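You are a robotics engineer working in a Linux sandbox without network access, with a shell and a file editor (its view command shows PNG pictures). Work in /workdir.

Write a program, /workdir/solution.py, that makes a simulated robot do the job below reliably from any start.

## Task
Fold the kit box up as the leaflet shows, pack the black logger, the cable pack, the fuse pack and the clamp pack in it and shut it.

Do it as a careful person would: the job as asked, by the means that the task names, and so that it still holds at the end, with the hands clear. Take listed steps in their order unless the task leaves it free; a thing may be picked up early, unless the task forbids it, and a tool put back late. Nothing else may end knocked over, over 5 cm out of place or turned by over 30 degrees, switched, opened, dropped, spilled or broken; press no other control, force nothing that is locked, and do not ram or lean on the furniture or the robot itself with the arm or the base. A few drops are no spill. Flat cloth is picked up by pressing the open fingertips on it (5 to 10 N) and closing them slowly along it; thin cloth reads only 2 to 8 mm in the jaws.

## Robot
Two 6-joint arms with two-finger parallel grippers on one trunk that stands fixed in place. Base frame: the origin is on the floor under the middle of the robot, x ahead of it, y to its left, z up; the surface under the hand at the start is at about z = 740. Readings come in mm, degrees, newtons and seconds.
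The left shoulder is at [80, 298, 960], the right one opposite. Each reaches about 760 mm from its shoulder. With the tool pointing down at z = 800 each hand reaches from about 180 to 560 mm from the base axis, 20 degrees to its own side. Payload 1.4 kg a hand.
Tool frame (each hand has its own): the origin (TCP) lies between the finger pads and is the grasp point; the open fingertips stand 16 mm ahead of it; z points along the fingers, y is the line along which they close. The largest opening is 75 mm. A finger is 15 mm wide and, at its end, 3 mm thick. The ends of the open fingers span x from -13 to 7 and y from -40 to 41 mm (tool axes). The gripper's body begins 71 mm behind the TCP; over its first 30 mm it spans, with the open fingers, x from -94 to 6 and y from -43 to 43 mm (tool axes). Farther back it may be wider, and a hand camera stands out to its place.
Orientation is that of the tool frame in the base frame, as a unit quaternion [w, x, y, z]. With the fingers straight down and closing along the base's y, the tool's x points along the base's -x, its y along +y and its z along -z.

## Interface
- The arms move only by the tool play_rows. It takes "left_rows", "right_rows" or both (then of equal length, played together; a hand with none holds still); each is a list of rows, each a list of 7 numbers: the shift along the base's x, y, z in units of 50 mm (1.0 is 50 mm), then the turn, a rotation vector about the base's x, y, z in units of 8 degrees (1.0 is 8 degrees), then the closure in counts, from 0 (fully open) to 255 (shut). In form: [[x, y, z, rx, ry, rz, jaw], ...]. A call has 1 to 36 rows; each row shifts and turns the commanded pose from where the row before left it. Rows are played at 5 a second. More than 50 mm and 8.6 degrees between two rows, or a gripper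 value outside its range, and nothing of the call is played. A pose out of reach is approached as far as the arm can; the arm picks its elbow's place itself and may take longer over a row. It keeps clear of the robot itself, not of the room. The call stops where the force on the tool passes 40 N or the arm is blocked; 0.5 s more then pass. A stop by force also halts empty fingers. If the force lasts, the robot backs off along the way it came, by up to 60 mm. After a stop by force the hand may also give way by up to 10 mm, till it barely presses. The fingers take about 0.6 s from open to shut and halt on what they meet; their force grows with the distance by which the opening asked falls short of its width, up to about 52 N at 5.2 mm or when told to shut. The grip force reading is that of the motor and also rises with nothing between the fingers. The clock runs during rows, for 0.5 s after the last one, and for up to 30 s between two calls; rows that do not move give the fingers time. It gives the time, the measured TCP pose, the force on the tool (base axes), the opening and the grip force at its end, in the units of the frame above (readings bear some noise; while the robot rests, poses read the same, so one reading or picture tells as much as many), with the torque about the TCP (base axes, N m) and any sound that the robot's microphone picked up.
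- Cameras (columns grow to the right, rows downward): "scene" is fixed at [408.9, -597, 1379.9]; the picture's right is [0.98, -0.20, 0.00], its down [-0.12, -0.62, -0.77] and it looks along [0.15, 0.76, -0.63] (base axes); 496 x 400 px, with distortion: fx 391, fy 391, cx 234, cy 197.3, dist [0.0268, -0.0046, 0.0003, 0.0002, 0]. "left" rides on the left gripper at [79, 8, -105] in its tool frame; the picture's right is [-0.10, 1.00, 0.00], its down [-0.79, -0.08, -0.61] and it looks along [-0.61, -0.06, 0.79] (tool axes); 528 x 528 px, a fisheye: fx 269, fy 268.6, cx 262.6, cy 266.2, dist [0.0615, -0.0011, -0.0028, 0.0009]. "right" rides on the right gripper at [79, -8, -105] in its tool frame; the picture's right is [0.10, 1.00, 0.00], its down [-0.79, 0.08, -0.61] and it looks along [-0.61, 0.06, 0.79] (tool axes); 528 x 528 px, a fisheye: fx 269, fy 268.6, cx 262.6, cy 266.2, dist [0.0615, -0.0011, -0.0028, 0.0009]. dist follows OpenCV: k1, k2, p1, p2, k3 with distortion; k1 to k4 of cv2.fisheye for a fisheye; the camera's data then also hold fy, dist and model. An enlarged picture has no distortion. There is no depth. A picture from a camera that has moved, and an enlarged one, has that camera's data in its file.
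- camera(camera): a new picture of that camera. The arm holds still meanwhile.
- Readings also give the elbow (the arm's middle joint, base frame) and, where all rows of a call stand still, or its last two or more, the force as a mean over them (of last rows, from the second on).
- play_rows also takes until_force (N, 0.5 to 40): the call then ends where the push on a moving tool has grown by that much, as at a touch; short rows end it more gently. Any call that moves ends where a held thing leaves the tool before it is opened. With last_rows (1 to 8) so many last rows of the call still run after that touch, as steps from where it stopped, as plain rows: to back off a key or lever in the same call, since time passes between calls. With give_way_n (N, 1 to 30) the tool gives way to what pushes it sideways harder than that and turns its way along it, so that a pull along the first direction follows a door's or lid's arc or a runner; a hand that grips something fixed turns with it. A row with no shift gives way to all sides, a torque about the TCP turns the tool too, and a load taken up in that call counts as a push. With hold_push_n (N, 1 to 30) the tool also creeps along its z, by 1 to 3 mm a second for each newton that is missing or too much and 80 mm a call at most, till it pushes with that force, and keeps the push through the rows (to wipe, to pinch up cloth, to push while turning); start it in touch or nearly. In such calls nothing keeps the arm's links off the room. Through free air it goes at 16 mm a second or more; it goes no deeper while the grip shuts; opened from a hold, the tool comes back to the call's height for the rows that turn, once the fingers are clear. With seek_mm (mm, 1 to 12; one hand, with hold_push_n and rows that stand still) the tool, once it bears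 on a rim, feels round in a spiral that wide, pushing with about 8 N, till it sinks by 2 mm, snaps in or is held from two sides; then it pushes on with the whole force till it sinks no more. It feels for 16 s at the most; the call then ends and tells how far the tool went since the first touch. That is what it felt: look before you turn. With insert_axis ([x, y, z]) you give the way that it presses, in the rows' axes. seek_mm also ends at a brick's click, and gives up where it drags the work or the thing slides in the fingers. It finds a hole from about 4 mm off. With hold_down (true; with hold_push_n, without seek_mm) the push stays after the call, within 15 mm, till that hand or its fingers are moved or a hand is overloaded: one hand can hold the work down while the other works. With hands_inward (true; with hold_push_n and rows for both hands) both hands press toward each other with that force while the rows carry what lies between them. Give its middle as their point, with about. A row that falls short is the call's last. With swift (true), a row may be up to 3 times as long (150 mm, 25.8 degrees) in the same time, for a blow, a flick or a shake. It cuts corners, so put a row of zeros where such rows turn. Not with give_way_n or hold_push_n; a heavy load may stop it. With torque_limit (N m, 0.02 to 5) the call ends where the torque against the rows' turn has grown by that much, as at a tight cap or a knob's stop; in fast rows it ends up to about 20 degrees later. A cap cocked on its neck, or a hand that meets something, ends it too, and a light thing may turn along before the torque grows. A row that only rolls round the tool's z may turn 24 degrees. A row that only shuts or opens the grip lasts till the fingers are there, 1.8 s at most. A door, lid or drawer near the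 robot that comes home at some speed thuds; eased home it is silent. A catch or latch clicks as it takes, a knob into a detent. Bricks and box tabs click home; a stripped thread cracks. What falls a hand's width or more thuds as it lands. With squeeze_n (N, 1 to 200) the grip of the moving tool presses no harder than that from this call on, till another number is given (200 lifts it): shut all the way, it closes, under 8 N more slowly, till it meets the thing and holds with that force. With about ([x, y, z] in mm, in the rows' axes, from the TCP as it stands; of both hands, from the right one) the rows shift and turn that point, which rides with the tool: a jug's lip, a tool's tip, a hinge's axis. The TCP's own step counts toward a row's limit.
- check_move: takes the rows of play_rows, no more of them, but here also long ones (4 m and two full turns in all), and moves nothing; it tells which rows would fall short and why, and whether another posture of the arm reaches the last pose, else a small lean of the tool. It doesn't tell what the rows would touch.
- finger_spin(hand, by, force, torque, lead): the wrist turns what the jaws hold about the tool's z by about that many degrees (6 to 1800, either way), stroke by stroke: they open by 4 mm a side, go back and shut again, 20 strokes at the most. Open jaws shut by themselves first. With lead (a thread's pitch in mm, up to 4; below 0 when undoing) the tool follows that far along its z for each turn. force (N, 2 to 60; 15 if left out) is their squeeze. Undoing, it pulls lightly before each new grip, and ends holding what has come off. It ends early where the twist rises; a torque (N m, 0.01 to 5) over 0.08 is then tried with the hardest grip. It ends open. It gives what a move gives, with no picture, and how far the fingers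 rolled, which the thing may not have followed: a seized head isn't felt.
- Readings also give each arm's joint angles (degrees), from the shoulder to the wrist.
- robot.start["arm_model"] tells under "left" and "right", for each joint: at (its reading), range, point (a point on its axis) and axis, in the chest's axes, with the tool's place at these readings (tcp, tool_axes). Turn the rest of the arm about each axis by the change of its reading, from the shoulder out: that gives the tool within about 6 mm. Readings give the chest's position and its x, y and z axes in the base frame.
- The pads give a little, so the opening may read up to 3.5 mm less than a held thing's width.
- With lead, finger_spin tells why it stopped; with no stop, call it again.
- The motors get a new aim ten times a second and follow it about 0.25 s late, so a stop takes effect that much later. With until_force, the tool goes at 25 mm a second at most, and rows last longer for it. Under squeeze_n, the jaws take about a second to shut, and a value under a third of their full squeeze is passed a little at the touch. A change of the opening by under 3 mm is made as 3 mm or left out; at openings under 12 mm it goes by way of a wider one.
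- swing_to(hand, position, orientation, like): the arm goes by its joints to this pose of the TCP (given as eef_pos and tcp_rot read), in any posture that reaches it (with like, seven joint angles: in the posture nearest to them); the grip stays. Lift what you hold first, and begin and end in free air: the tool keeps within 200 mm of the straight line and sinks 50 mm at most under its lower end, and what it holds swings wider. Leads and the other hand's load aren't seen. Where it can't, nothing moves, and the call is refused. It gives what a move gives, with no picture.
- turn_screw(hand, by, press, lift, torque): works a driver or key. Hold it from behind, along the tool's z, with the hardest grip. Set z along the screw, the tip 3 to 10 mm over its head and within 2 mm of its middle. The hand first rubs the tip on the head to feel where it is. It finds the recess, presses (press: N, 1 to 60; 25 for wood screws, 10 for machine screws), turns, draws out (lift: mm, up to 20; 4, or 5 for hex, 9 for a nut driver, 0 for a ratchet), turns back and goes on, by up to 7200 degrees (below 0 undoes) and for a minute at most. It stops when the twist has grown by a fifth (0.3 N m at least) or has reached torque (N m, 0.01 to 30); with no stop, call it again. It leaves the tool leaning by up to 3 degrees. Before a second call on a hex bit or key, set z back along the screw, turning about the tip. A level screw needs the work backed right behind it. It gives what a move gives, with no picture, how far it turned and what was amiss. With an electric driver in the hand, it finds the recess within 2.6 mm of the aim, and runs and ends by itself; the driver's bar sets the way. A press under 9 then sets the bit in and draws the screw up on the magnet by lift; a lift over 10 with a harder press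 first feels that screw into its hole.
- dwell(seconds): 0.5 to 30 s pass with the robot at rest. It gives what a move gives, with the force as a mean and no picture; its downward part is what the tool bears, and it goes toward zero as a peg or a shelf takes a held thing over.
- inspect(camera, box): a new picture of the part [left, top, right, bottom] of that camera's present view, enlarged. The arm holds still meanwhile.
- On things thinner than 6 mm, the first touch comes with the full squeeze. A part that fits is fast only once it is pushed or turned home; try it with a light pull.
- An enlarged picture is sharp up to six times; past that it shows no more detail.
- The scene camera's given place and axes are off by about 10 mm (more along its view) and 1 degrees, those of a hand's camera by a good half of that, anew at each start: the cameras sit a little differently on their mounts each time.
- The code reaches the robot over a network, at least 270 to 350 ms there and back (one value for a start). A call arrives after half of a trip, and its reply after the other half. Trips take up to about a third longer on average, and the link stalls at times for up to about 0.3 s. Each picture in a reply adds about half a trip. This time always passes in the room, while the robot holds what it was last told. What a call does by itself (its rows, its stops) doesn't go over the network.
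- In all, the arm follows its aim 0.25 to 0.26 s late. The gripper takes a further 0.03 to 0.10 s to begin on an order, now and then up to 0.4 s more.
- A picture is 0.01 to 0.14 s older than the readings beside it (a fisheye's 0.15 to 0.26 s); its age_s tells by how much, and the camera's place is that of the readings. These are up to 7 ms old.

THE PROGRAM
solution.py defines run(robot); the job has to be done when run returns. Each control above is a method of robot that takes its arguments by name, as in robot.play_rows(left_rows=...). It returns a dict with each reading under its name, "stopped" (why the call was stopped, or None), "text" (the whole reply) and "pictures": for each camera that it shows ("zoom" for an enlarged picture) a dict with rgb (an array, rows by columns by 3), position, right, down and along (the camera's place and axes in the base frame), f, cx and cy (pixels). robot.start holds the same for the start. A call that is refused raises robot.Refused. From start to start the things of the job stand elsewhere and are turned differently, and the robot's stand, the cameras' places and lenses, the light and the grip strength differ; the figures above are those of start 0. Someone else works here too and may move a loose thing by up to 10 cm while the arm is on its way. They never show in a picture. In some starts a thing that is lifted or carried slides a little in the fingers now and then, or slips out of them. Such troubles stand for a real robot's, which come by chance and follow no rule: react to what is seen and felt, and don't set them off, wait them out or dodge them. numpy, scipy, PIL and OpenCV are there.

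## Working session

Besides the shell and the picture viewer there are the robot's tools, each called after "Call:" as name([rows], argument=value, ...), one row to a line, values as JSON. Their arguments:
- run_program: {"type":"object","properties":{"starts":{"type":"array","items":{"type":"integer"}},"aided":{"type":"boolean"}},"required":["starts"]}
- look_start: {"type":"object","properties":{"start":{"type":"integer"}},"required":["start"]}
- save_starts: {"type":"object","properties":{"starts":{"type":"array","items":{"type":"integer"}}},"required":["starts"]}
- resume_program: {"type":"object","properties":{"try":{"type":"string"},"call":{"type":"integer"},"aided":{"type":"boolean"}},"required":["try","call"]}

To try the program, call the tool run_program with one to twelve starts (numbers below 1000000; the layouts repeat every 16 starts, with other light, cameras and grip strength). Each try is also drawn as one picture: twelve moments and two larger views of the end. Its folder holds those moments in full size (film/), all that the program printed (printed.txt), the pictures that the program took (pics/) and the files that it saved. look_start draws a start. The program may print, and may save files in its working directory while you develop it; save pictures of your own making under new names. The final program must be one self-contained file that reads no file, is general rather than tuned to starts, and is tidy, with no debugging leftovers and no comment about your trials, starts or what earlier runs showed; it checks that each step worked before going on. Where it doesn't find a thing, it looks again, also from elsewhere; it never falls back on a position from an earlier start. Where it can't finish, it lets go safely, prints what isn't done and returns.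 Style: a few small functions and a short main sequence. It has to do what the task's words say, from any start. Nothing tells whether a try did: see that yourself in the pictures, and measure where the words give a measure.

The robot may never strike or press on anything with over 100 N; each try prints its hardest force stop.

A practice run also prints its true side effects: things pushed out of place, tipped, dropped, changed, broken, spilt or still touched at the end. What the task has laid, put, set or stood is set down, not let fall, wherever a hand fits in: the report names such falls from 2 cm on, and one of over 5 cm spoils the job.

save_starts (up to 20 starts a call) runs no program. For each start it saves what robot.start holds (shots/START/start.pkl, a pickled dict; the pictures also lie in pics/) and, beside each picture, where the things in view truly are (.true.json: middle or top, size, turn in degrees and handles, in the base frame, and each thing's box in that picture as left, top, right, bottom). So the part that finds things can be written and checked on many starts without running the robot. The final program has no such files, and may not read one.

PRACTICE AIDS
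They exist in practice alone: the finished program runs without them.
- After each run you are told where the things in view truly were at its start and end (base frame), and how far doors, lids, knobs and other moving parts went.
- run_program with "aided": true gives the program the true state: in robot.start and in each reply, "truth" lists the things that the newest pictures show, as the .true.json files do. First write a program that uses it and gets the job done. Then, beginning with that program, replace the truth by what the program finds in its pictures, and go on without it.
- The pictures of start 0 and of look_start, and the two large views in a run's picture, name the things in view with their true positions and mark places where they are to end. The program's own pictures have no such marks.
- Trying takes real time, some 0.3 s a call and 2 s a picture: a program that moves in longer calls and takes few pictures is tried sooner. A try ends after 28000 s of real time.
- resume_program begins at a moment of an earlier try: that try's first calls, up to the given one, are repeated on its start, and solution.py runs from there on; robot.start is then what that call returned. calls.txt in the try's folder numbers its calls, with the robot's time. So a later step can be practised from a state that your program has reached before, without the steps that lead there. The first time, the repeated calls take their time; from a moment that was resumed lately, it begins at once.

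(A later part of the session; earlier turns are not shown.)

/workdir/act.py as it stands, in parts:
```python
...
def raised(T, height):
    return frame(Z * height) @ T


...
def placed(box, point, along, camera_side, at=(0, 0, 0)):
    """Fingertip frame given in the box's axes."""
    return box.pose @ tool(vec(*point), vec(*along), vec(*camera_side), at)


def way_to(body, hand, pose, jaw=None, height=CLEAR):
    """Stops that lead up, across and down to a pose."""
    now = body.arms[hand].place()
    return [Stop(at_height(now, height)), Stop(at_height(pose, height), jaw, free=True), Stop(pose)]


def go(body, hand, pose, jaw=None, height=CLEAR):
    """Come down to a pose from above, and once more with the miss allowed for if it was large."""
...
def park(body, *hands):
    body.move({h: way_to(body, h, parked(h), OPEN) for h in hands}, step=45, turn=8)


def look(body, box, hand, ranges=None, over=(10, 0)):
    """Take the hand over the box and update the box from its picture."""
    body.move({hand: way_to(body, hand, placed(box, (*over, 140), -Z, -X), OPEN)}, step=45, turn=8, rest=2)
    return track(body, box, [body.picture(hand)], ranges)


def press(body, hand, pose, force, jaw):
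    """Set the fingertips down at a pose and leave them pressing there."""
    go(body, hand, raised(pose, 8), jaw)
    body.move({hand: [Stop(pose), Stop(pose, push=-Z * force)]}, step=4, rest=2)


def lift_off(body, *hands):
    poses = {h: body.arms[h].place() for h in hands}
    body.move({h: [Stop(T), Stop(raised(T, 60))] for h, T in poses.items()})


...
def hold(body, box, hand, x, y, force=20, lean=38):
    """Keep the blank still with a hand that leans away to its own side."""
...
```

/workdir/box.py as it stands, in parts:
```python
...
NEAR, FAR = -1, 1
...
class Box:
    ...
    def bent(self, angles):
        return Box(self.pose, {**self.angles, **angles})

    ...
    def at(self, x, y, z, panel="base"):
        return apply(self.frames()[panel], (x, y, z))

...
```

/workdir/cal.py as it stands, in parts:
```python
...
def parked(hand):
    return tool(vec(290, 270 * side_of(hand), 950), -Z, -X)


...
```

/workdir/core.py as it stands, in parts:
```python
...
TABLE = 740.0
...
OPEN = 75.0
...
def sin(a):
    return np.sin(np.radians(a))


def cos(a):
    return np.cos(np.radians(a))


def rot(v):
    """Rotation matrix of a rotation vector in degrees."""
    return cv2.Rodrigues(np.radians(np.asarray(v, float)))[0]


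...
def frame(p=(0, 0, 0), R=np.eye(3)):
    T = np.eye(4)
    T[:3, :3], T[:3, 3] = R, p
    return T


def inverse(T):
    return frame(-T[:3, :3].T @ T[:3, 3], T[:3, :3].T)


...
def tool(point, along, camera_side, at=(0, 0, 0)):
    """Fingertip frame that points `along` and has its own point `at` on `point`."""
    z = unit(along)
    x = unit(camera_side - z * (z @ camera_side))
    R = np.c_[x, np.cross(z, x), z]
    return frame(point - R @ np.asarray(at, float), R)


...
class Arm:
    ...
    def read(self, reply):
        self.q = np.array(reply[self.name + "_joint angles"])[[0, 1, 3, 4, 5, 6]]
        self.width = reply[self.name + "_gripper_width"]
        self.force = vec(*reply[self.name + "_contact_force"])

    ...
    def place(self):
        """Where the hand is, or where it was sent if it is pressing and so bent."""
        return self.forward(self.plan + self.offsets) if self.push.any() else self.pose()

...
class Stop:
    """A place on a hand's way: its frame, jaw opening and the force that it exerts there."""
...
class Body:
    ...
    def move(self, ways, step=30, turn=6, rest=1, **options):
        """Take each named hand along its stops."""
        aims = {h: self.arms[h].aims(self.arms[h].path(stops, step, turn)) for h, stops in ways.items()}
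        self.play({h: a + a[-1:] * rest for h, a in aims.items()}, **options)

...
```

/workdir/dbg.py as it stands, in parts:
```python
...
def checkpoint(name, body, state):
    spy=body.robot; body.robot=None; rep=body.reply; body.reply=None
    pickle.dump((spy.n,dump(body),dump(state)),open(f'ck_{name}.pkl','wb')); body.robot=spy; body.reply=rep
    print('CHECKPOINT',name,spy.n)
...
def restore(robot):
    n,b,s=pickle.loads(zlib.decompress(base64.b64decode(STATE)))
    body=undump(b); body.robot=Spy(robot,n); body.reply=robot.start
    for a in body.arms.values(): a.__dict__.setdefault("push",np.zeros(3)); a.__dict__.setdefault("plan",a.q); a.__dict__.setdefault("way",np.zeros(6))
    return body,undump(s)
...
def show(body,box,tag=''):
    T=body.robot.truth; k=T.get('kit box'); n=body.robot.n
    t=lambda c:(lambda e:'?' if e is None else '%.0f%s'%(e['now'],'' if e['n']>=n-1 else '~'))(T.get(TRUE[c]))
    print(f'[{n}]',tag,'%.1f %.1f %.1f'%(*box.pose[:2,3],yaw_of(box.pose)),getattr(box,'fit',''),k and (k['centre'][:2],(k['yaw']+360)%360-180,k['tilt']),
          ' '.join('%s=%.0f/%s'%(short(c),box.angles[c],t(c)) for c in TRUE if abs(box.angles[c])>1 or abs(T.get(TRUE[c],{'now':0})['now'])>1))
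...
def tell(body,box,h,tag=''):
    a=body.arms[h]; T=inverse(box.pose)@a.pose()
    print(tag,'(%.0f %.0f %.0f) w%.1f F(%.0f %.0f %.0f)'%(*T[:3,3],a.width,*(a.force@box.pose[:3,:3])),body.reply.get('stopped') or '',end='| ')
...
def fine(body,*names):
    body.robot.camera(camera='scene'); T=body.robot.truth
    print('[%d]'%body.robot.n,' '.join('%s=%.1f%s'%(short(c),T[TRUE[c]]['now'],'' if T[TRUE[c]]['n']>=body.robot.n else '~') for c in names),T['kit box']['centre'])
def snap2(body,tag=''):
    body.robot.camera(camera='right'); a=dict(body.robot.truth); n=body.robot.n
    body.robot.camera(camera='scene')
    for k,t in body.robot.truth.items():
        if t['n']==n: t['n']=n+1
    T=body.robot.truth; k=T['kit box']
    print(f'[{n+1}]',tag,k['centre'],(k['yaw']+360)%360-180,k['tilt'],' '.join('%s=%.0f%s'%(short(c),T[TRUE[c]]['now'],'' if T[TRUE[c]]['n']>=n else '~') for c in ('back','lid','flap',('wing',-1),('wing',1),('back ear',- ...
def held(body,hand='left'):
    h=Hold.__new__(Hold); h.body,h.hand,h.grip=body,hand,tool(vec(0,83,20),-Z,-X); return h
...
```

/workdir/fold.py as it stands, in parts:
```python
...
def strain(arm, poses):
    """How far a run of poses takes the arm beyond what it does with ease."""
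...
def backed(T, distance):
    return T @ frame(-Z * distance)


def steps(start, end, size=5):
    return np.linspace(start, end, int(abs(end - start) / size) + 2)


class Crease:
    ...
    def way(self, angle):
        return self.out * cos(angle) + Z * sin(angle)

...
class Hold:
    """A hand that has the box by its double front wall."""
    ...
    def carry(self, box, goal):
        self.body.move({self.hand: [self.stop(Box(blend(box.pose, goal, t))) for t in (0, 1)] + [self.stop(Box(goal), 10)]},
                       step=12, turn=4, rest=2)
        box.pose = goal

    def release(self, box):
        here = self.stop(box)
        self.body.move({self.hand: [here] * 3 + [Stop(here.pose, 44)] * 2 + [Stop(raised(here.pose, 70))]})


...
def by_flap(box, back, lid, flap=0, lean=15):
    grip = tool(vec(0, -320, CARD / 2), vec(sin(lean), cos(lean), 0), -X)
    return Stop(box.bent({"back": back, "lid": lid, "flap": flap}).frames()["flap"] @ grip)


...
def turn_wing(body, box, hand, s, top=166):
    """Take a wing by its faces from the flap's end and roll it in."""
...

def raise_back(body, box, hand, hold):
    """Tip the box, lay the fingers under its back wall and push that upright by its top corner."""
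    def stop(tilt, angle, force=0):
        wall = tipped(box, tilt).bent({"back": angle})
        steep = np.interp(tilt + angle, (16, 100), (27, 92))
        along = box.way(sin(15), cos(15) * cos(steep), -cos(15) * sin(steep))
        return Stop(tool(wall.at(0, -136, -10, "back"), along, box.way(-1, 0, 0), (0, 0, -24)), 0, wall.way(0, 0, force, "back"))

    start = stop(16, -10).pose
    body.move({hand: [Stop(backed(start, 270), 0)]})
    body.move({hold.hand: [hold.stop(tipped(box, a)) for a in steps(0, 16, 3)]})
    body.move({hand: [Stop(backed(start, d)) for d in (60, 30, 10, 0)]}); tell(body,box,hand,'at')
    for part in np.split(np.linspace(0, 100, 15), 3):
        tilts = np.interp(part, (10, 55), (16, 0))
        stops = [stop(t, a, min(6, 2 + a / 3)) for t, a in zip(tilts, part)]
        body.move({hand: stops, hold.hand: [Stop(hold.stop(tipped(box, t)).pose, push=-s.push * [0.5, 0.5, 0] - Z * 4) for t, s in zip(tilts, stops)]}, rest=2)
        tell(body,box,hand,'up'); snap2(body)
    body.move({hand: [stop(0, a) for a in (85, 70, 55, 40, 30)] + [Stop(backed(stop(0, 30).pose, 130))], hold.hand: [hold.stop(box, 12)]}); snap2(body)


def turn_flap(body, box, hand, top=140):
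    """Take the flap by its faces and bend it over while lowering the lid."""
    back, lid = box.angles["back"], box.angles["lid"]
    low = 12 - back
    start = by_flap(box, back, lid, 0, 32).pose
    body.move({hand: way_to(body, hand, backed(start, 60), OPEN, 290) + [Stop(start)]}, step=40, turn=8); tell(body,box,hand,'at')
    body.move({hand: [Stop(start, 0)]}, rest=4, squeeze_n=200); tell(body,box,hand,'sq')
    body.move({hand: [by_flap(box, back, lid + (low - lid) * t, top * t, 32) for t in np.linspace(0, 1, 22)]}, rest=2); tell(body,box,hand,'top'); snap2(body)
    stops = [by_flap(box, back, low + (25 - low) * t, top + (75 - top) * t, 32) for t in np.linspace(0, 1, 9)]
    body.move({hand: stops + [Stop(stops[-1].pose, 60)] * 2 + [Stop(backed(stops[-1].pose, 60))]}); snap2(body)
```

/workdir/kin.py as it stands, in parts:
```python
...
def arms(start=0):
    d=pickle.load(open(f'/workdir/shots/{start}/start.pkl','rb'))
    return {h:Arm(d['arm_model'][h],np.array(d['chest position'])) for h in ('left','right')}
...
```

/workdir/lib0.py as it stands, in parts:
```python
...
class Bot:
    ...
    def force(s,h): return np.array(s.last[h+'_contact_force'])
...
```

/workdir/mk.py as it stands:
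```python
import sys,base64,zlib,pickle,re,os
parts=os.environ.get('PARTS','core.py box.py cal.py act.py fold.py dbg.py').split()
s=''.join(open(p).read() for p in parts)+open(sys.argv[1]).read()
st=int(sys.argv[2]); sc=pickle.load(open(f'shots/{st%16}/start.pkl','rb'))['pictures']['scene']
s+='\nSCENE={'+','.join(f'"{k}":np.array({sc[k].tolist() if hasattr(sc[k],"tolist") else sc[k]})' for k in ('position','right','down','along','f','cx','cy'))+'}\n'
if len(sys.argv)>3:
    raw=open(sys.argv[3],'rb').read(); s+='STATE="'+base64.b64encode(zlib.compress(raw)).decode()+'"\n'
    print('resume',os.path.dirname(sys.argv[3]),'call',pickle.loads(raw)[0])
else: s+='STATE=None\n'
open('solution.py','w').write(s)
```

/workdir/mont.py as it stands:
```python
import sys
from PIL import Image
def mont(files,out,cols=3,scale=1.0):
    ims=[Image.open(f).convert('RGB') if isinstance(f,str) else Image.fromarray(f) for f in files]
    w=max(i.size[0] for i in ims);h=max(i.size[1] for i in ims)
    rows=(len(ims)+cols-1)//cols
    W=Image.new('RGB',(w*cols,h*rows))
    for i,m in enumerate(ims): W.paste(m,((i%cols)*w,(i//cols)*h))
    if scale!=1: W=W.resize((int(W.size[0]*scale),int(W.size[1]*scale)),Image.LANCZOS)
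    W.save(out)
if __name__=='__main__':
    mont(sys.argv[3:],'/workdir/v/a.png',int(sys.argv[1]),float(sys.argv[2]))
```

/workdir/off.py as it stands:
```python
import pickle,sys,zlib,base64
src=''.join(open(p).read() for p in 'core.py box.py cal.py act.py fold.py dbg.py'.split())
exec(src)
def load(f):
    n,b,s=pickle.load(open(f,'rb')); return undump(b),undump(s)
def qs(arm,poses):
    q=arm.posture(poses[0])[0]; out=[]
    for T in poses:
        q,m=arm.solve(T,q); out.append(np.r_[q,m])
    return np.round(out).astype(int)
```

```bash
cd /workdir && cat > e45.py <<'E'
def run(robot):
    body,box=restore(robot); L,R=body.arms['left'],body.arms['right']; hold=held(body)
    box.angles.update(back=45,lid=50)
    hold.carry(box,frame((385,70,TABLE),rot(Z*-20)))
    for s in (FAR,NEAR): turn_wing(body,box,'right',s)
    body.move({'right':[Stop(raised(body.arms['right'].place(),20))]})
    hold.carry(box,frame((400,90,TABLE),rot(Z*0))); snap2(body)
    checkpoint('wings',body,box)
    turn_flap(body,box,'right')
    body.move({'right':way_to(body,'right',raised(parked('right'),40),OPEN,290)}); snap2(body)
    checkpoint('flap',body,box)
E
python3 mk.py e45.py 13 runs/074_start13/ck_back.pkl
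```

```text
resume runs/074_start13 call 279
```

Call:
resume_program(try="074_start13", call=279, aided=true)

```text
start 13: the program crashed; ended at 769 s after 29 calls; force stops 0; side effects: kit box front is still touched; kit box inner is still touched; picture: runs/076_start13/film.png
truly, at the start (base frame, mm): kit box middle [443.0, 120.0, 741.0], turned -173.0 degrees; black logger middle [343.0, -296.0, 749.0], turned 59.0 degrees; kit box inside top [443.0, 119.0, 743.0], turned -173.0 degrees; cable pack middle [537.0, -328.0, 749.0], turned 2.0 degrees; fuse pack middle [352.0, 429.0, 748.0], turned 20.0 degrees; clamp pack middle [482.0, 400.0, 749.0], turned -171.0 degrees; kit box right front ear middle [315.0, 218.0, 741.0], turned to -0.0 degrees (shut 90.0, open 0.0); kit box right side middle [328.0, 107.0, 741.0], turned to 0.0 degrees (shut 90.0, open 0.0); kit box right back ear middle [341.0, -3.0, 741.0], turned to 0.0 degrees (shut 90.0, open 0.0); kit box right lid wing middle [364.0, -111.0, 741.0], turned to 0.0 degrees (shut 90.0, open 0.0); kit box front wall middle [430.0, 231.0, 741.0], turned to -0.0 degrees (shut 90.0, open 0.0); kit box wall top middle [427.0, 258.0, 741.0], turned to -0.0 degrees (shut 90.0, open 0.0); kit box inner wall middle [423.0, 286.0, 741.0], turned to -0.0 degrees (shut 90.0, open 0.0); kit box back wall middle [456.0, 10.0, 741.0], turned to -0.0 degrees (shut 90.0, open 0.0); kit box lid middle [468.0, -96.0, 741.0], turned to 0.0 degrees (shut 90.0, open 0.0); kit box lid flap middle [480.0, -196.0, 741.0], turned to 0.0 degrees (shut 90.0, open 0.0)
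truly, at the end (base frame, mm): kit box middle [403.0, 84.0, 741.0], turned 178.0 degrees; black logger middle [343.0, -296.0, 749.0], turned 59.0 degrees; kit box inside top [403.0, 82.0, 743.0], turned 178.0 degrees; cable pack middle [537.0, -328.0, 749.0], turned 2.0 degrees; clamp pack middle [482.0, 400.0, 749.0], turned -171.0 degrees; kit box inner wall middle [406.0, 164.0, 766.0], turned to 90.6 degrees (shut 90.0, open 0.0); kit box front wall middle [406.0, 170.0, 766.0], turned to 89.5 degrees (shut 90.0, open 0.0); kit box wall top middle [406.0, 167.0, 791.0], turned to 90.0 degrees (shut 90.0, open 0.0); kit box right front ear middle [344.0, 169.0, 766.0], turned to 89.6 degrees (shut 90.0, open 0.0); kit box lid flap middle [398.0, -104.0, 918.0], turned to 69.6 degrees (shut 90.0, open 0.0); kit box right side middle [312.0, 87.0, 766.0], turned to 89.5 degrees (shut 90.0, open 0.0); kit box left side middle [495.0, 81.0, 766.0], turned to 89.3 degrees (shut 90.0, open 0.0); kit box right lid wing middle [311.0, -66.0, 841.0], turned to 87.6 degrees (shut 90.0, open 0.0); kit box lid middle [398.0, -84.0, 830.0], turned to 47.5 degrees (shut 90.0, open 0.0); kit box left lid wing middle [487.0, -71.0, 841.0], turned to 85.5 degrees (shut 90.0, open 0.0); kit box right back ear middle [337.0, 3.0, 766.0], turned to 90.9 degrees (shut 90.0, open 0.0)
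truly, parts that move: kit box right front ear turns from 90 (shut) to 0 (open) degrees: -0 at the start, -0 to 90 on the way, 89.6 at the end; kit box right side turns from 90 (shut) to 0 (open) degrees: 0 at the start, 0 to 89.7 on the way, 89.5 at the end; kit box right back ear turns from 90 (shut) to 0 (open) degrees: 0 at the start, 0 to 91 on the way, 90.9 at the end; kit box right lid wing turns from 90 (shut) to 0 (open) degrees: 0 at the start, 0 to 156.5 on the way, 87.6 at the end; kit box front wall turns from 90 (shut) to 0 (open) degrees: -0 at the start, -0 to 90.5 on the way, 89.5 at the end; kit box wall top turns from 90 (shut) to 0 (open) degrees: -0 at the start, -0 to 90.1 on the way, 90 at the end; kit box inner wall turns from 90 (shut) to 0 (open) degrees: -0 at the start, -0 to 90.8 on the way, 90.6 at the end; kit box back wall turns from 90 (shut) to 0 (open) degrees: -0 at the start, -0 to 44.6 on the way, 44.2 at the end
at (116 -111 166) w75.0 F(-2 -3 -1) | sq (116 -115 166) w2.0 F(-4 -2 0) | top (65 -148 168) w3.2 F(3 3 -2) | [285]  [388.0, 64.0, 743.0] -21.0 1 back=44~ lid=35 flap=-18 w+=152 be-=91~ be+=87
[288]  [388.0, 64.0, 741.0] -20.0 0 back=44~ lid=37 flap=-7 w+=86 be-=91 be+=87~
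at (-123 -133 167) w75.0 F(1 -1 1) | sq (-121 -134 169) w2.0 F(-0 1 -2) | top (-57 -140 168) w2.4 F(1 4 -1) | [293]  [386.0, 65.0, 743.0] -22.0 1 back=44~ lid=34 flap=-20 w-=156 w+=86 be-=91~ be+=87~
[296]  [386.0, 65.0, 742.0] -22.0 0 back=44~ lid=34~ flap=-8 w-=88 w+=86~ be-=91 be+=87
[300]  [402.0, 84.0, 741.0] -3.0 0 back=44~ lid=34~ flap=-8 w-=88 w+=86~ be-=91 be+=87
CHECKPOINT wings 300
at (-1 -141 216) w75.0 F(0 1 1) | sq (-1 -136 219) w2.1 F(2 -1 0) | top (-2 -268 80) w2.0 F(-2 -4 1) | [305]  [403.0, 84.0, 741.0] -2.0 0 back=44~ lid=24 flap=128 w-=88 w+=86 be-=91~ be+=87~
TEXT 306 ['right hand out of reach, approached as far as the arm can: row 14 (row 14: the arm would meet the other arm; short by 19.0 mm and '] []
Traceback (most recent call last):
  File "solution.py", line 1159, in run
    turn_flap(body,box,'right')
    ~~~~~~~~~^^^^^^^^^^^^^^^^^^
  File "solution.py", line 1040, in turn_flap
    body.move({hand: stops + [Stop(stops[-1].pose, 60)] * 2 + [Stop(backed(stops[-1].pose, 60))]}); snap2(body)
    ~~~~~~~~~^^^^^^^^^^^^^^^^^^^^^^^^^^^^^^^^^^^^^^^^^^^^^^^^^^^^^^^^^^^^^^^^^^^^^^^^^^^^^^^^^^^^^
  File "solution.py", line 274, in move
    self.play({h: a + a[-1:] * rest for h, a in aims.items()}, **options)
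    ~~~~~~~~~^^^^^^^^^^^^^^^^^^^^^^^^^^^^^^^^^^^^^^^^^^^^^^^^^^^^^^^^^^^^
  File "solution.py", line 269, in play
    raise Trouble(why)
<run_path>.Trouble: a pose was out of reach
```

```bash
cd /workdir && python3 - <<'E'
s=open('fold.py').read()
a=s.index("def turn_flap")
s=s[:a]+'''def turn_flap(body, box, hand, top=150):
    """Take the flap by its faces and bend it over while lowering the lid."""
    back, lid = box.angles["back"], box.angles["lid"]
    start = by_flap(box, back, lid, 0, 32).pose
    body.move({hand: way_to(body, hand, backed(start, 60), OPEN, 290) + [Stop(start)]}, step=40, turn=8); tell(body,box,hand,'at')
    body.move({hand: [Stop(start, 0)]}, rest=4, squeeze_n=200); tell(body,box,hand,'sq')
    body.move({hand: [by_flap(box, back * (1 - t), lid + (10 - lid) * t, top * t, 32) for t in np.linspace(0, 1, 22)]}, rest=2); tell(body,box,hand,'top'); snap2(body)
    stops = [by_flap(box, 10 * t, 10 + 25 * t, top + (80 - top) * t, 32) for t in np.linspace(0, 1, 9)]
    body.move({hand: stops + [Stop(stops[-1].pose, OPEN)] * 2 + [Stop(raised(backed(stops[-1].pose, 40), 60))]}); snap2(body)

'''
s=s.replace("def raise_back(body, box, hand, hold):","def raise_back(body, box, hand, hold, top=100):").replace("np.split(np.linspace(0, 100, 15), 3)","np.split(np.linspace(0, top, 15), 3)").replace("for a in (85, 70, 55, 40, 30)]","for a in steps(top - 15, 30, 15)]")
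open('fold.py','w').write(s)
E
cat > e46.py <<'E'
def side_look(body,box,tag=''):
    body.move({'right':way_to(body,'right',placed(box,(-60,-290,120),(0.3,0.5,-0.8),-X),OPEN,270)},step=45,turn=8); snap2(body,tag)
def run(robot):
    body,box=restore(robot); L,R=body.arms['left'],body.arms['right']; hold=held(body)
    turn_flap(body,box,'right')
    side_look(body,box)
    checkpoint('flap',body,box)
    raise_back(body,box,'right',hold,85)
    side_look(body,box)
    hold.release(box)
    box.angles.update(back=38,lid=40,flap=75)
    look(body,box,'left',{'back':(20,55),'lid':(10,60),'flap':(50,95)},over=(10,30)); show(body,box)
    checkpoint('open',body,box)
E
python3 mk.py e46.py 13 runs/076_start13/ck_wings.pkl
```

```text
resume runs/076_start13 call 300
```

Call:
resume_program(try="076_start13", call=300, aided=true)

```text
start 13: the program ran to its end; ended at 806 s after 32 calls; force stops 0; side effects: none; picture: runs/077_start13/film.png
truly, at the start (base frame, mm): kit box middle [443.0, 120.0, 741.0], turned -173.0 degrees; black logger middle [343.0, -296.0, 749.0], turned 59.0 degrees; kit box inside top [443.0, 119.0, 743.0], turned -173.0 degrees; cable pack middle [537.0, -328.0, 749.0], turned 2.0 degrees; fuse pack middle [352.0, 429.0, 748.0], turned 20.0 degrees; clamp pack middle [482.0, 400.0, 749.0], turned -171.0 degrees; kit box right front ear middle [315.0, 218.0, 741.0], turned to -0.0 degrees (shut 90.0, open 0.0); kit box right side middle [328.0, 107.0, 741.0], turned to 0.0 degrees (shut 90.0, open 0.0); kit box right back ear middle [341.0, -3.0, 741.0], turned to 0.0 degrees (shut 90.0, open 0.0); kit box right lid wing middle [364.0, -111.0, 741.0], turned to 0.0 degrees (shut 90.0, open 0.0); kit box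 front wall middle [430.0, 231.0, 741.0], turned to -0.0 degrees (shut 90.0, open 0.0); kit box wall top middle [427.0, 258.0, 741.0], turned to -0.0 degrees (shut 90.0, open 0.0); kit box inner wall middle [423.0, 286.0, 741.0], turned to -0.0 degrees (shut 90.0, open 0.0); kit box back wall middle [456.0, 10.0, 741.0], turned to -0.0 degrees (shut 90.0, open 0.0); kit box lid middle [468.0, -96.0, 741.0], turned to 0.0 degrees (shut 90.0, open 0.0); kit box lid flap middle [480.0, -196.0, 741.0], turned to 0.0 degrees (shut 90.0, open 0.0)
truly, at the end (base frame, mm): kit box middle [406.0, 87.0, 741.0], turned 179.0 degrees; black logger middle [343.0, -296.0, 749.0], turned 59.0 degrees; kit box inside top [406.0, 85.0, 743.0], turned 179.0 degrees; cable pack middle [537.0, -328.0, 749.0], turned 2.0 degrees; fuse pack middle [352.0, 429.0, 748.0], turned 20.0 degrees; clamp pack middle [482.0, 400.0, 749.0], turned -171.0 degrees; kit box wall top middle [406.0, 170.0, 791.0], turned to 89.0 degrees (shut 90.0, open 0.0); kit box inner wall middle [406.0, 167.0, 767.0], turned to 90.1 degrees (shut 90.0, open 0.0); kit box front wall middle [407.0, 174.0, 766.0], turned to 89.4 degrees (shut 90.0, open 0.0); kit box left side middle [497.0, 86.0, 766.0], turned to 89.3 degrees (shut 90.0, open 0.0); kit box right front ear middle [344.0, 171.0, 766.0], turned to 89.6 degrees (shut 90.0, open 0.0); kit box right side middle [314.0, 88.0, 766.0], turned to 89.4 degrees (shut 90.0, open 0.0); kit box lid middle [404.0, -57.0, 852.0], turned to 37.1 degrees (shut 90.0, open 0.0); kit box right lid wing middle [316.0, -39.0, 859.0], turned to 87.6 degrees (shut 90.0, open 0.0); kit box left lid wing middle [493.0, -41.0, 859.0], turned to 85.5 degrees (shut 90.0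, open 0.0); kit box lid flap middle [404.0, -58.0, 938.0], turned to 82.6 degrees (shut 90.0, open 0.0)
truly, parts that move: kit box right front ear turns from 90 (shut) to 0 (open) degrees: -0 at the start, -0 to 90 on the way, 89.6 at the end; kit box right side turns from 90 (shut) to 0 (open) degrees: 0 at the start, 0 to 89.7 on the way, 89.4 at the end; kit box right back ear turns from 90 (shut) to 0 (open) degrees: 0 at the start, 0 to 91 on the way, 90.9 at the end; kit box right lid wing turns from 90 (shut) to 0 (open) degrees: 0 at the start, 0 to 156.5 on the way, 87.6 at the end; kit box front wall turns from 90 (shut) to 0 (open) degrees: -0 at the start, -0 to 90.5 on the way, 89.4 at the end; kit box wall top turns from 90 (shut) to 0 (open) degrees: -0 at the start, -0 to 90.2 on the way, 89 at the end; kit box inner wall turns from 90 (shut) to 0 (open) degrees: -0 at the start, -0 to 90.8 on the way, 90.1 at the end; kit box back wall turns from 90 (shut) to 0 (open) degrees: -0 at the start, -0 to 87.9 on the way, 39 at the end
at (-1 -140 215) w75.0 F(-1 1 0) | sq (-1 -139 219) w2.1 F(-2 -3 -1) | top (-2 -278 35) w2.0 F(-1 -3 2) | [305]  [403.0, 84.0, 741.0] -2.0 0 lid=9 flap=150 w-=88 w+=86 be-=91~ be+=87~
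[308]  [403.0, 84.0, 742.0] -2.0 0 lid=28 flap=83 w-=88 w+=86~ be-=91 be+=87
[311]  [403.0, 84.0, 742.0] -2.0 0 lid=28 flap=83 w-=88 w+=86~ be-=91 be+=87~
CHECKPOINT flap 311
at (4 -109 34) w0.0 F(-2 -1 2) | up (12 -101 60) w0.0 F(0 -0 -3) | [317]  [406.0, 89.0, 760.0] -1.0 12 back=36 lid=28 flap=83~ w-=88~ w+=86 be-=91 be+=87
up (12 -100 32) w0.0 F(-2 -4 0) | [320]  [406.0, 87.0, 743.0] -1.0 1 back=62 lid=28 flap=83~ w-=88~ w+=86~ be-=91 be+=88
up (11 -87 35) w0.0 F(-3 -4 0) | [323]  [406.0, 87.0, 742.0] -1.0 0 back=88 lid=34 flap=83~ w-=88~ w+=86 be-=91 be+=89
[326]  [406.0, 87.0, 741.0] -1.0 0 back=39 lid=37 flap=83 w-=88 w+=86~ be-=91~ be+=89~
[329]  [406.0, 87.0, 741.0] -1.0 0 back=39~ lid=37 flap=83 w-=88 w+=86~ be-=91 be+=87~
[332]  401.6 90.5 -0.1 (124, 179) ([406.0, 87.0], -1.0, 0) front=87/89 top=85/89 inner=90/90 back=39/39~ lid=37/37 flap=81/83 s-=89/89 fe-=90/90 be-=86/91~ w-=89/88 s+=90/89 fe+=90/? be+=91/87~ w+=86/86
CHECKPOINT open 332
```

```bash
cd /workdir && ls runs/077_start13/pics | grep png; python3 mont.py 2 0.9 $(ls runs/077_start13/pics/*.png | tail -4)
```

```text
357_scene.png
361_right.png
362_scene.png
364_right.png
365_scene.png
367_right.png
368_scene.png
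373_right.png
374_scene.png
376_right.png
377_scene.png
379_right.png
380_scene.png
382_right.png
383_scene.png
385_right.png
386_scene.png
389_left.png
```

View /workdir/v/a.png

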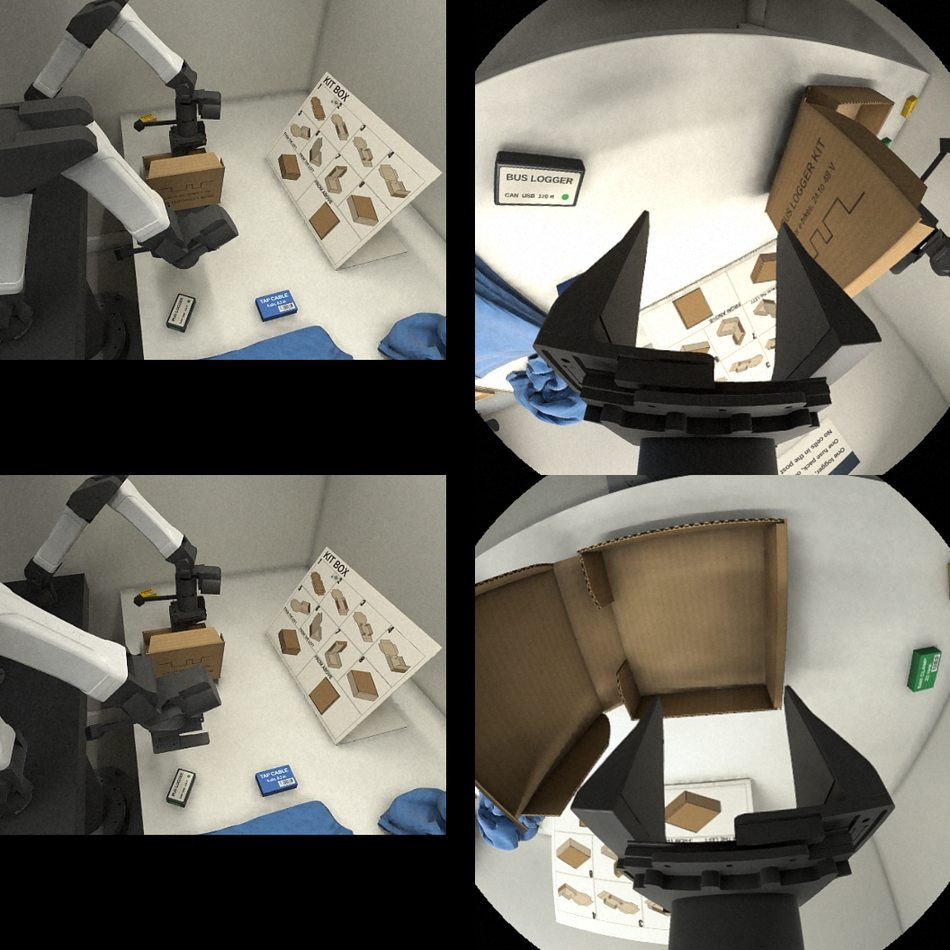

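```bash
cd /workdir
cat > a21.py <<'E'
from off import *
body,box=load('runs/077_start13/ck_open.pkl'); R=body.arms['right']; L=body.arms['left']
def flank(box,angle,steep,lean=15):
    wall=box.bent({'back':angle})
    along=box.way(sin(lean),cos(lean)*cos(steep),-cos(lean)*sin(steep))
    return tool(wall.at(0,-136,0,'back'),along,box.way(-1,0,0),(0,-10,-24))
for x,y,yaw in ((400,90,0),(400,40,0),(400,0,0),(380,0,0),(420,0,0),(400,0,15),(400,40,15)):
    box.pose=frame((x,y,TABLE),rot(Z*yaw))
    for lean in (0,15,25):
        ps=[flank(box,a,s,lean) for a,s in ((35,42),(60,60),(90,90),(90,115),(90,132),(90,145))]
        print(x,y,yaw,lean,round(strain(R,ps)),qs(R,ps)[[0,4,5]].tolist())
    ps=[placed(box,(0,yy,z),(0.1,-sin(50),-cos(50)),-X) for yy,z in ((90,30),(70,80))]
    print('   L',qs(L,ps).tolist())
T=inverse(box.pose)@flank(box,90,90); print(T)
E
python3 a21.py
```

```text
400 90 0 0 65 [[21, 48, 104, 6, 46, 33, 0], [47, 76, 34, 86, 118, 52, 35], [49, 76, 37, 86, 125, 53, 52]]
400 90 0 15 50 [[23, 41, 122, -21, 56, 45, 0], [51, 78, 31, 86, 128, 51, 18], [53, 79, 34, 86, 135, 50, 34]]
400 90 0 25 39 [[25, 39, 130, -37, 65, 51, 0], [53, 80, 30, 86, 135, 52, 6], [55, 81, 33, 86, 142, 50, 22]]
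   L [[-4, 43, 111, 21, 37, 0, 0], [0, 34, 111, 25, 37, 5, 0]]
400 40 0 0 44 [[14, 46, 107, 12, 44, 24, 0], [43, 73, 41, 86, 119, 50, 22], [46, 73, 45, 86, 127, 52, 39]]
400 40 0 15 27 [[15, 39, 125, -18, 52, 38, 0], [47, 75, 40, 86, 129, 51, 4], [49, 76, 43, 86, 137, 52, 20]]
400 40 0 25 15 [[17, 37, 134, -36, 59, 45, 0], [49, 68, 55, 72, 136, 49, 0], [51, 77, 43, 86, 143, 52, 8]]
   L [[4, 41, 114, 9, 38, 12, 0], [7, 33, 114, 15, 39, 16, 0]]
400 0 0 0 28 [[8, 46, 107, 18, 43, 16, 0], [40, 72, 47, 86, 121, 49, 12], [42, 72, 50, 86, 129, 52, 28]]
400 0 0 15 10 [[9, 38, 126, -14, 48, 31, 0], [43, 67, 57, 76, 130, 49, 0], [45, 74, 49, 86, 138, 52, 9]]
400 0 0 25 0 [[10, 36, 136, -34, 54, 39, 0], [46, 59, 73, 60, 136, 45, 0], [48, 72, 55, 81, 144, 52, 0]]
   L [[10, 41, 115, 2, 40, 21, 0], [13, 33, 114, 8, 41, 25, 0]]
380 0 0 0 25 [[9, 43, 113, 14, 43, 17, 0], [41, 70, 51, 86, 120, 51, 8], [44, 70, 55, 86, 127, 54, 25]]
380 0 0 15 7 [[9, 36, 131, -17, 49, 31, 0], [45, 64, 64, 74, 130, 51, 0], [47, 72, 54, 86, 137, 55, 7]]
380 0 0 25 0 [[11, 34, 141, -37, 55, 39, 0], [48, 57, 78, 60, 136, 48, 0], [50, 70, 61, 80, 143, 55, 0]]
   L [[11, 39, 121, -2, 40, 21, 0], [14, 30, 119, 5, 41, 26, 0]]
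420 0 0 0 36 [[8, 49, 100, 22, 43, 16, 0], [38, 74, 42, 86, 122, 46, 15], [41, 74, 45, 86, 130, 49, 31]]
420 0 0 15 17 [[8, 40, 120, -10, 48, 30, 0], [42, 71, 49, 79, 131, 47, 0], [44, 76, 44, 86, 139, 49, 11]]
420 0 0 25 3 [[9, 38, 131, -30, 54, 38, 0], [44, 62, 68, 61, 137, 42, 0], [46, 76, 47, 83, 145, 50, 0]]
   L [[10, 44, 109, 6, 40, 20, 0], [13, 37, 108, 12, 41, 24, 0]]
400 0 15 0 24 [[10, 59, 78, 48, 42, -4, 0], [41, 77, 38, 86, 127, 36, 3], [44, 77, 42, 86, 136, 40, 16]]
400 0 15 15 0 [[9, 47, 103, 14, 42, 11, 0], [44, 61, 69, 58, 134, 30, 0], [46, 72, 54, 74, 144, 37, 0]]
400 0 15 25 0 [[8, 43, 116, -9, 44, 21, 0], [46, 52, 86, 38, 138, 23, 0], [48, 61, 76, 50, 148, 27, 0]]
   L [[13, 34, 135, -25, 48, 42, 0], [16, 24, 133, -15, 50, 45, 0]]
400 40 15 0 40 [[15, 60, 77, 43, 42, 3, 0], [45, 78, 33, 86, 126, 37, 14], [47, 79, 36, 86, 135, 40, 26]]
400 40 15 15 21 [[14, 48, 102, 9, 44, 18, 0], [47, 70, 50, 71, 133, 34, 0], [50, 82, 33, 86, 143, 40, 4]]
400 40 15 25 0 [[14, 43, 115, -13, 48, 28, 0], [49, 60, 72, 49, 138, 28, 0], [51, 71, 57, 64, 148, 33, 0]]
   L [[5, 33, 135, -19, 44, 33, 0], [9, 23, 133, -10, 46, 37, 0]]
[[ -1.    0.    0.3   6.2]
 [ -0.    1.    0.  -78. ]
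 [ -0.3   0.   -1.   27.8]
 [  0.    0.    0.    1. ]]
```

```bash
cd /workdir && cat >> fold.py <<'E'

def flank(box, back, steep, force=0, lean=20):
    """Shut fingers with their side on the back wall's top corner."""
    along = box.way(sin(lean), cos(lean) * cos(steep), -cos(lean) * sin(steep))
    corner = box.bent({"back": back}).at(0, -136.5, 0, "back")
    return Stop(tool(corner, along, box.way(-1, 0, 0), (0, 10, -26)), 0, box.way(0, force[0], -force[1]) if force else (0, 0, 0))


def at_front(box, y, z, force=0):
    return Stop(placed(box, (0, y, z), (0.15, -sin(50), -cos(50)), -X), 0, box.way(0, -force, 0))


def shut_lid(body, box):
    back = box.angles["back"]
    go(body, "left", at_front(box, 96, 36).pose, 0); tell(body,box,'left','at')
    start = flank(box, back - 12, 35).pose
    body.move({"right": way_to(body, "right", backed(start, 90), 0, 150) + [Stop(backed(start, d)) for d in (30, 10, 0)]}, step=40, turn=8)
    tell(body,box,'right','at'); snap2(body)
    path = [flank(box, b, np.interp(b, (back - 12, 90), (35, 80)), (np.interp(b, (back, back + 20), (0, 5)), 0)) for b in steps(back - 12, 92, 6)]
    body.move({"right": path, "left": [at_front(box, 90, 36, 3)]}, rest=2); tell(body,box,'right','up'); tell(body,box,'left'); snap2(body)
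    for a, b in ((80, 105), (105, 120), (120, 132)):
        body.move({"right": [flank(box, 92, s, (5, np.interp(s, (90, 130), (0, 7)))) for s in steps(a, b)]}, rest=2); tell(body,box,'right','roll'); snap2(body)
    body.move({"left": [at_front(box, y, z) for y, z in ((104, 45), (106, 80), (90, 82), (78, 80), (70, 78))]}, step=8, rest=2); tell(body,box,'left','flap'); snap2(body)
    body.move({"right": [flank(box, 92, s, (5, 7)) for s in np.linspace(132, 144, 6)],
               "left": [at_front(box, y, z) for y, z in np.linspace((70, 78), (72, 62), 6)]}, rest=2); tell(body,box,'left','in'); snap2(body)
    body.move({"left": [at_front(box, 110, 80)]}); snap2(body)
    body.move({"right": [flank(box, 92, s, (5, 7)) for s in np.linspace(144, 152, 3)]}, rest=2); snap2(body)
    body.move({"right": [Stop(raised(flank(box, 80, 140).pose, 40)), Stop(raised(flank(box, 80, 90).pose, 90))]}); snap2(body)
E
cat > e47.py <<'E'
def run(robot):
    body,box=restore(robot); L,R=body.arms['left'],body.arms['right']
    park(body,'right')
    hold=Hold(body,box,'left')
    hold.carry(box,frame((385,0,TABLE),rot(Z*10)))
    hold.release(box)
    look(body,box,'left',{'back':(20,55),'lid':(10,60),'flap':(50,95)},over=(10,30)); show(body,box)
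    checkpoint('open',body,box)
    shut_lid(body,box)
E
python3 mk.py e47.py 13 runs/077_start13/ck_open.pkl
```

```text
resume runs/077_start13 call 332
```

Call:
resume_program(try="077_start13", call=332, aided=true)

```text
start 13: the program crashed; ended at 857 s after 27 calls; force stops 0; side effects: kit box flap is still touched; kit box lid is still touched; picture: runs/078_start13/film.png
truly, at the start (base frame, mm): kit box middle [443.0, 120.0, 741.0], turned -173.0 degrees; black logger middle [343.0, -296.0, 749.0], turned 59.0 degrees; kit box inside top [443.0, 119.0, 743.0], turned -173.0 degrees; cable pack middle [537.0, -328.0, 749.0], turned 2.0 degrees; fuse pack middle [352.0, 429.0, 748.0], turned 20.0 degrees; clamp pack middle [482.0, 400.0, 749.0], turned -171.0 degrees; kit box right front ear middle [315.0, 218.0, 741.0], turned to -0.0 degrees (shut 90.0, open 0.0); kit box right side middle [328.0, 107.0, 741.0], turned to 0.0 degrees (shut 90.0, open 0.0); kit box right back ear middle [341.0, -3.0, 741.0], turned to 0.0 degrees (shut 90.0, open 0.0); kit box right lid wing middle [364.0, -111.0, 741.0], turned to 0.0 degrees (shut 90.0, open 0.0); kit box front wall middle [430.0, 231.0, 741.0], turned to -0.0 degrees (shut 90.0, open 0.0); kit box wall top middle [427.0, 258.0, 741.0], turned to -0.0 degrees (shut 90.0, open 0.0); kit box inner wall middle [423.0, 286.0, 741.0], turned to -0.0 degrees (shut 90.0, open 0.0); kit box back wall middle [456.0, 10.0, 741.0], turned to -0.0 degrees (shut 90.0, open 0.0); kit box lid middle [468.0, -96.0, 741.0], turned to 0.0 degrees (shut 90.0, open 0.0); kit box lid flap middle [480.0, -196.0, 741.0], turned to 0.0 degrees (shut 90.0, open 0.0)
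truly, at the end (base frame, mm): kit box middle [393.0, -3.0, 741.0], turned -171.0 degrees; black logger middle [343.0, -296.0, 749.0], turned 59.0 degrees; kit box inside top [393.0, -5.0, 743.0], turned -171.0 degrees; cable pack middle [537.0, -328.0, 749.0], turned 2.0 degrees; fuse pack middle [352.0, 429.0, 748.0], turned 20.0 degrees; clamp pack middle [482.0, 400.0, 749.0], turned -171.0 degrees; kit box lid flap middle [382.0, 70.0, 820.0], turned to 92.1 degrees (shut 90.0, open 0.0); kit box back wall middle [406.0, -89.0, 766.0], turned to 90.4 degrees (shut 90.0, open 0.0); kit box wall top middle [380.0, 79.0, 791.0], turned to 88.2 degrees (shut 90.0, open 0.0); kit box front wall middle [380.0, 83.0, 766.0], turned to 89.4 degrees (shut 90.0, open 0.0); kit box inner wall middle [381.0, 75.0, 767.0], turned to 91.0 degrees (shut 90.0, open 0.0); kit box right back ear middle [342.0, -95.0, 766.0], turned to 90.8 degrees (shut 90.0, open 0.0); kit box left back ear middle [469.0, -76.0, 766.0], turned to 89.9 degrees (shut 90.0, open 0.0); kit box right front ear middle [319.0, 70.0, 766.0], turned to 89.6 degrees (shut 90.0, open 0.0); kit box lid middle [394.0, -11.0, 815.0], turned to 72.2 degrees (shut 90.0, open 0.0); kit box right lid wing middle [306.0, -16.0, 798.0], turned to 87.6 degrees (shut 90.0, open 0.0)
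truly, parts that move: kit box right front ear turns from 90 (shut) to 0 (open) degrees: -0 at the start, -0 to 90 on the way, 89.6 at the end; kit box right side turns from 90 (shut) to 0 (open) degrees: 0 at the start, 0 to 89.6 on the way, 89.4 at the end; kit box right back ear turns from 90 (shut) to 0 (open) degrees: 0 at the start, 0 to 90.9 on the way, 90.8 at the end; kit box right lid wing turns from 90 (shut) to 0 (open) degrees: 0 at the start, 0 to 87.6 on the way, 87.6 at the end; kit box front wall turns from 90 (shut) to 0 (open) degrees: -0 at the start, -0 to 90.5 on the way, 89.4 at the end; kit box wall top turns from 90 (shut) to 0 (open) degrees: -0 at the start, -0 to 90.2 on the way, 88.2 at the end; kit box inner wall turns from 90 (shut) to 0 (open) degrees: -0 at the start, -0 to 91.2 on the way, 91 at the end; kit box back wall turns from 90 (shut) to 0 (open) degrees: -0 at the start, -0 to 90.5 on the way, 90.4 at the end
[339]  387.6 0.9 9.2 (133, 181) ([390.0, -1.0], 9.0, 0) front=85/89 top=84/88 inner=90/91 back=41/38~ lid=33/37~ flap=80/83 s-=89/89 fe-=90/90 be-=86/91~ w-=89/88 s+=89/89 fe+=90/? be+=92/87 w+=87/86
CHECKPOINT open 339
OFF [3.8 1.7 0.1] OFF [-6.   2.1 -2.4] at (-6 99 34) w0.0 F(-1 0 2) | at (8 -116 3) w0.0 F(-3 0 2) | [344]  [390.0, -1.0, 741.0] 9.0 0 back=38 lid=36 flap=83~ w-=88~ w+=86 be-=91 be+=87
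up (8 -89 27) w0.0 F(-4 -5 2) |  (7 88 40) w0.0 F(-1 4 2) | [347]  [392.0, -5.0, 741.0] 9.0 0 back=90 lid=35 flap=83~ w-=88~ w+=86~ be-=91 be+=90
roll (8 -100 31) w0.0 F(-3 -6 3) | [350]  [393.0, -4.0, 741.0] 9.0 0 back=90 lid=45 flap=83 w-=88 w+=86~ be-=91 be+=90
roll (7 -104 36) w0.0 F(-2 -6 5) | [353]  [393.0, -4.0, 741.0] 9.0 0 back=90 lid=60 flap=83 w-=88 w+=86~ be-=91 be+=90
roll (7 -107 40) w0.0 F(-3 -5 6) | [356]  [393.0, -4.0, 741.0] 9.0 0 back=90 lid=72 flap=83 w-=88~ w+=87 be-=91 be+=90
TEXT 357 ['left hand out of reach, approached as far as the arm can: row 15 (row 15: the arm would meet the other arm; short by 4.0 mm and 0.'] []
Traceback (most recent call last):
  File "solution.py", line 1187, in run
    shut_lid(body,box)
    ~~~~~~~~^^^^^^^^^^
  File "solution.py", line 1063, in shut_lid
    body.move({"left": [at_front(box, y, z) for y, z in ((104, 45), (106, 80), (90, 82), (78, 80), (70, 78))]}, step=8, rest=2); tell(body,box,'left','flap'); snap2(body)
    ~~~~~~~~~^^^^^^^^^^^^^^^^^^^^^^^^^^^^^^^^^^^^^^^^^^^^^^^^^^^^^^^^^^^^^^^^^^^^^^^^^^^^^^^^^^^^^^^^^^^^^^^^^^^^^^^^^^^^^^^^^^
  File "solution.py", line 274, in move
    self.play({h: a + a[-1:] * rest for h, a in aims.items()}, **options)
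    ~~~~~~~~~^^^^^^^^^^^^^^^^^^^^^^^^^^^^^^^^^^^^^^^^^^^^^^^^^^^^^^^^^^^^
  File "solution.py", line 269, in play
    raise Trouble(why)
<run_path>.Trouble: a pose was out of reach
```

```bash
cd /workdir && ls runs/078_start13/pics | tail -8; ls runs/078_start13/film; python3 mont.py 2 1.0 $(ls runs/078_start13/pics/*.png | tail -2)
```

```text
413_right.json
413_right.png
414_scene.json
414_scene.png
416_right.json
416_right.png
417_scene.json
417_scene.png
00_750s.png
01_790s.png
02_790s.png
03_836s.png
04_836s.png
05_841s.png
06_841s.png
07_845s.png
08_848s.png
09_851s.png
10_851s.png
11_857s.png
```

View /workdir/v/a.png

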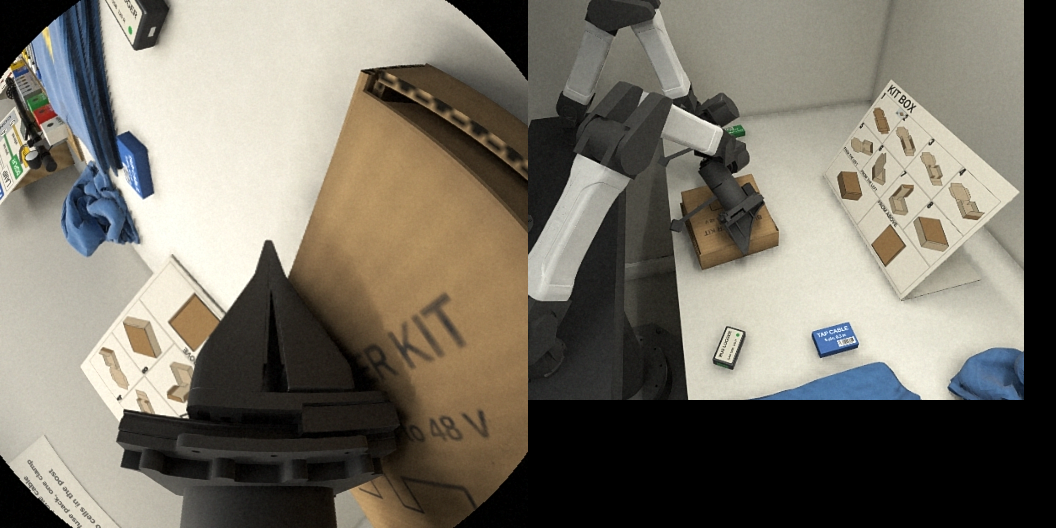

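```bash
cd /workdir && python3 - <<'E'
s=open('fold.py').read()
a=s.index("def at_front")
s=s[:a]+'''def at_front(box, y, z, force=0):
    lean = np.interp(z, (36, 60), (58, 70))
    return Stop(placed(box, (15, y, z), (0.15, -sin(lean), -cos(lean)), -X), 0, box.way(0, -force, 0))


def shut_lid(body, box):
    back = box.angles["back"]
    go(body, "left", at_front(box, 96, 36).pose, 0); tell(body,box,'left','at')
    start = flank(box, back - 8, 38).pose
    body.move({"right": way_to(body, "right", backed(start, 90), 0, 150) + [Stop(backed(start, d)) for d in (30, 10, 0)]}, step=40, turn=8)
    tell(body,box,'right','at')
    path = [flank(box, b, np.interp(b, (back - 8, 90), (38, 80)), (np.interp(b, (back, back + 20), (0, 5)), 0)) for b in steps(back - 8, 92, 6)]
    path += [flank(box, 92, s, (5, np.interp(s, (90, 130), (0, 7)))) for s in steps(85, 129)]
    body.move({"right": path, "left": [at_front(box, 90, 36, 3)]}, rest=2); tell(body,box,'right','up'); tell(body,box,'left'); snap2(body)
    checkpoint('rolled',body,box)
    tuck(body,box)

def tuck(body,box):
    body.move({"left": [at_front(box, y, z) for y, z in ((104, 45), (106, 80), (90, 82), (78, 80), (68, 78))]}, step=8, rest=2); tell(body,box,'left','flap'); snap2(body)
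    body.move({"right": [flank(box, 92, s, (5, 7)) for s in np.linspace(129, 137, 6)],
               "left": [at_front(box, y, z) for y, z in np.linspace((68, 78), (72, 58), 6)]}, rest=2); tell(body,box,'left','in'); snap2(body)
    body.move({"left": [at_front(box, 110, 70), at_front(box, 170, 110)]}); snap2(body)
    body.move({"right": [flank(box, 92, s, (5, 7)) for s in np.linspace(137, 145, 3)]}, rest=2); snap2(body)
    body.move({"right": [Stop(raised(flank(box, 80, 140).pose, 40)), Stop(raised(flank(box, 80, 90).pose, 90))]}); snap2(body)
    park(body,'right')
    body.robot.dwell(seconds=5); snap2(body)
    press(body,'left',placed(box,(0,55,52),-Z,Y),10,70); snap2(body)
    lift_off(body,'left')
    box.angles.update(back=89,lid=89,flap=90)
    look(body,box,'left',{'lid':(60,90)},over=(10,30)); show(body,box)
    body.robot.dwell(seconds=30); fine(body,'back','lid','flap')
    body.robot.dwell(seconds=30); fine(body,'back','lid','flap')
'''
open('fold.py','w').write(s)
E
cat > e48.py <<'E'
def run(robot):
    body,box=restore(robot); L,R=body.arms['left'],body.arms['right']
    print(qs(L,[at_front(box,y,z).pose for y,z in ((90,36),(106,80),(68,78),(72,58))]))
    shut_lid(body,box)
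E
python3 mk.py e48.py 13 runs/078_start13/ck_open.pkl
```

```text
resume runs/078_start13 call 339
```

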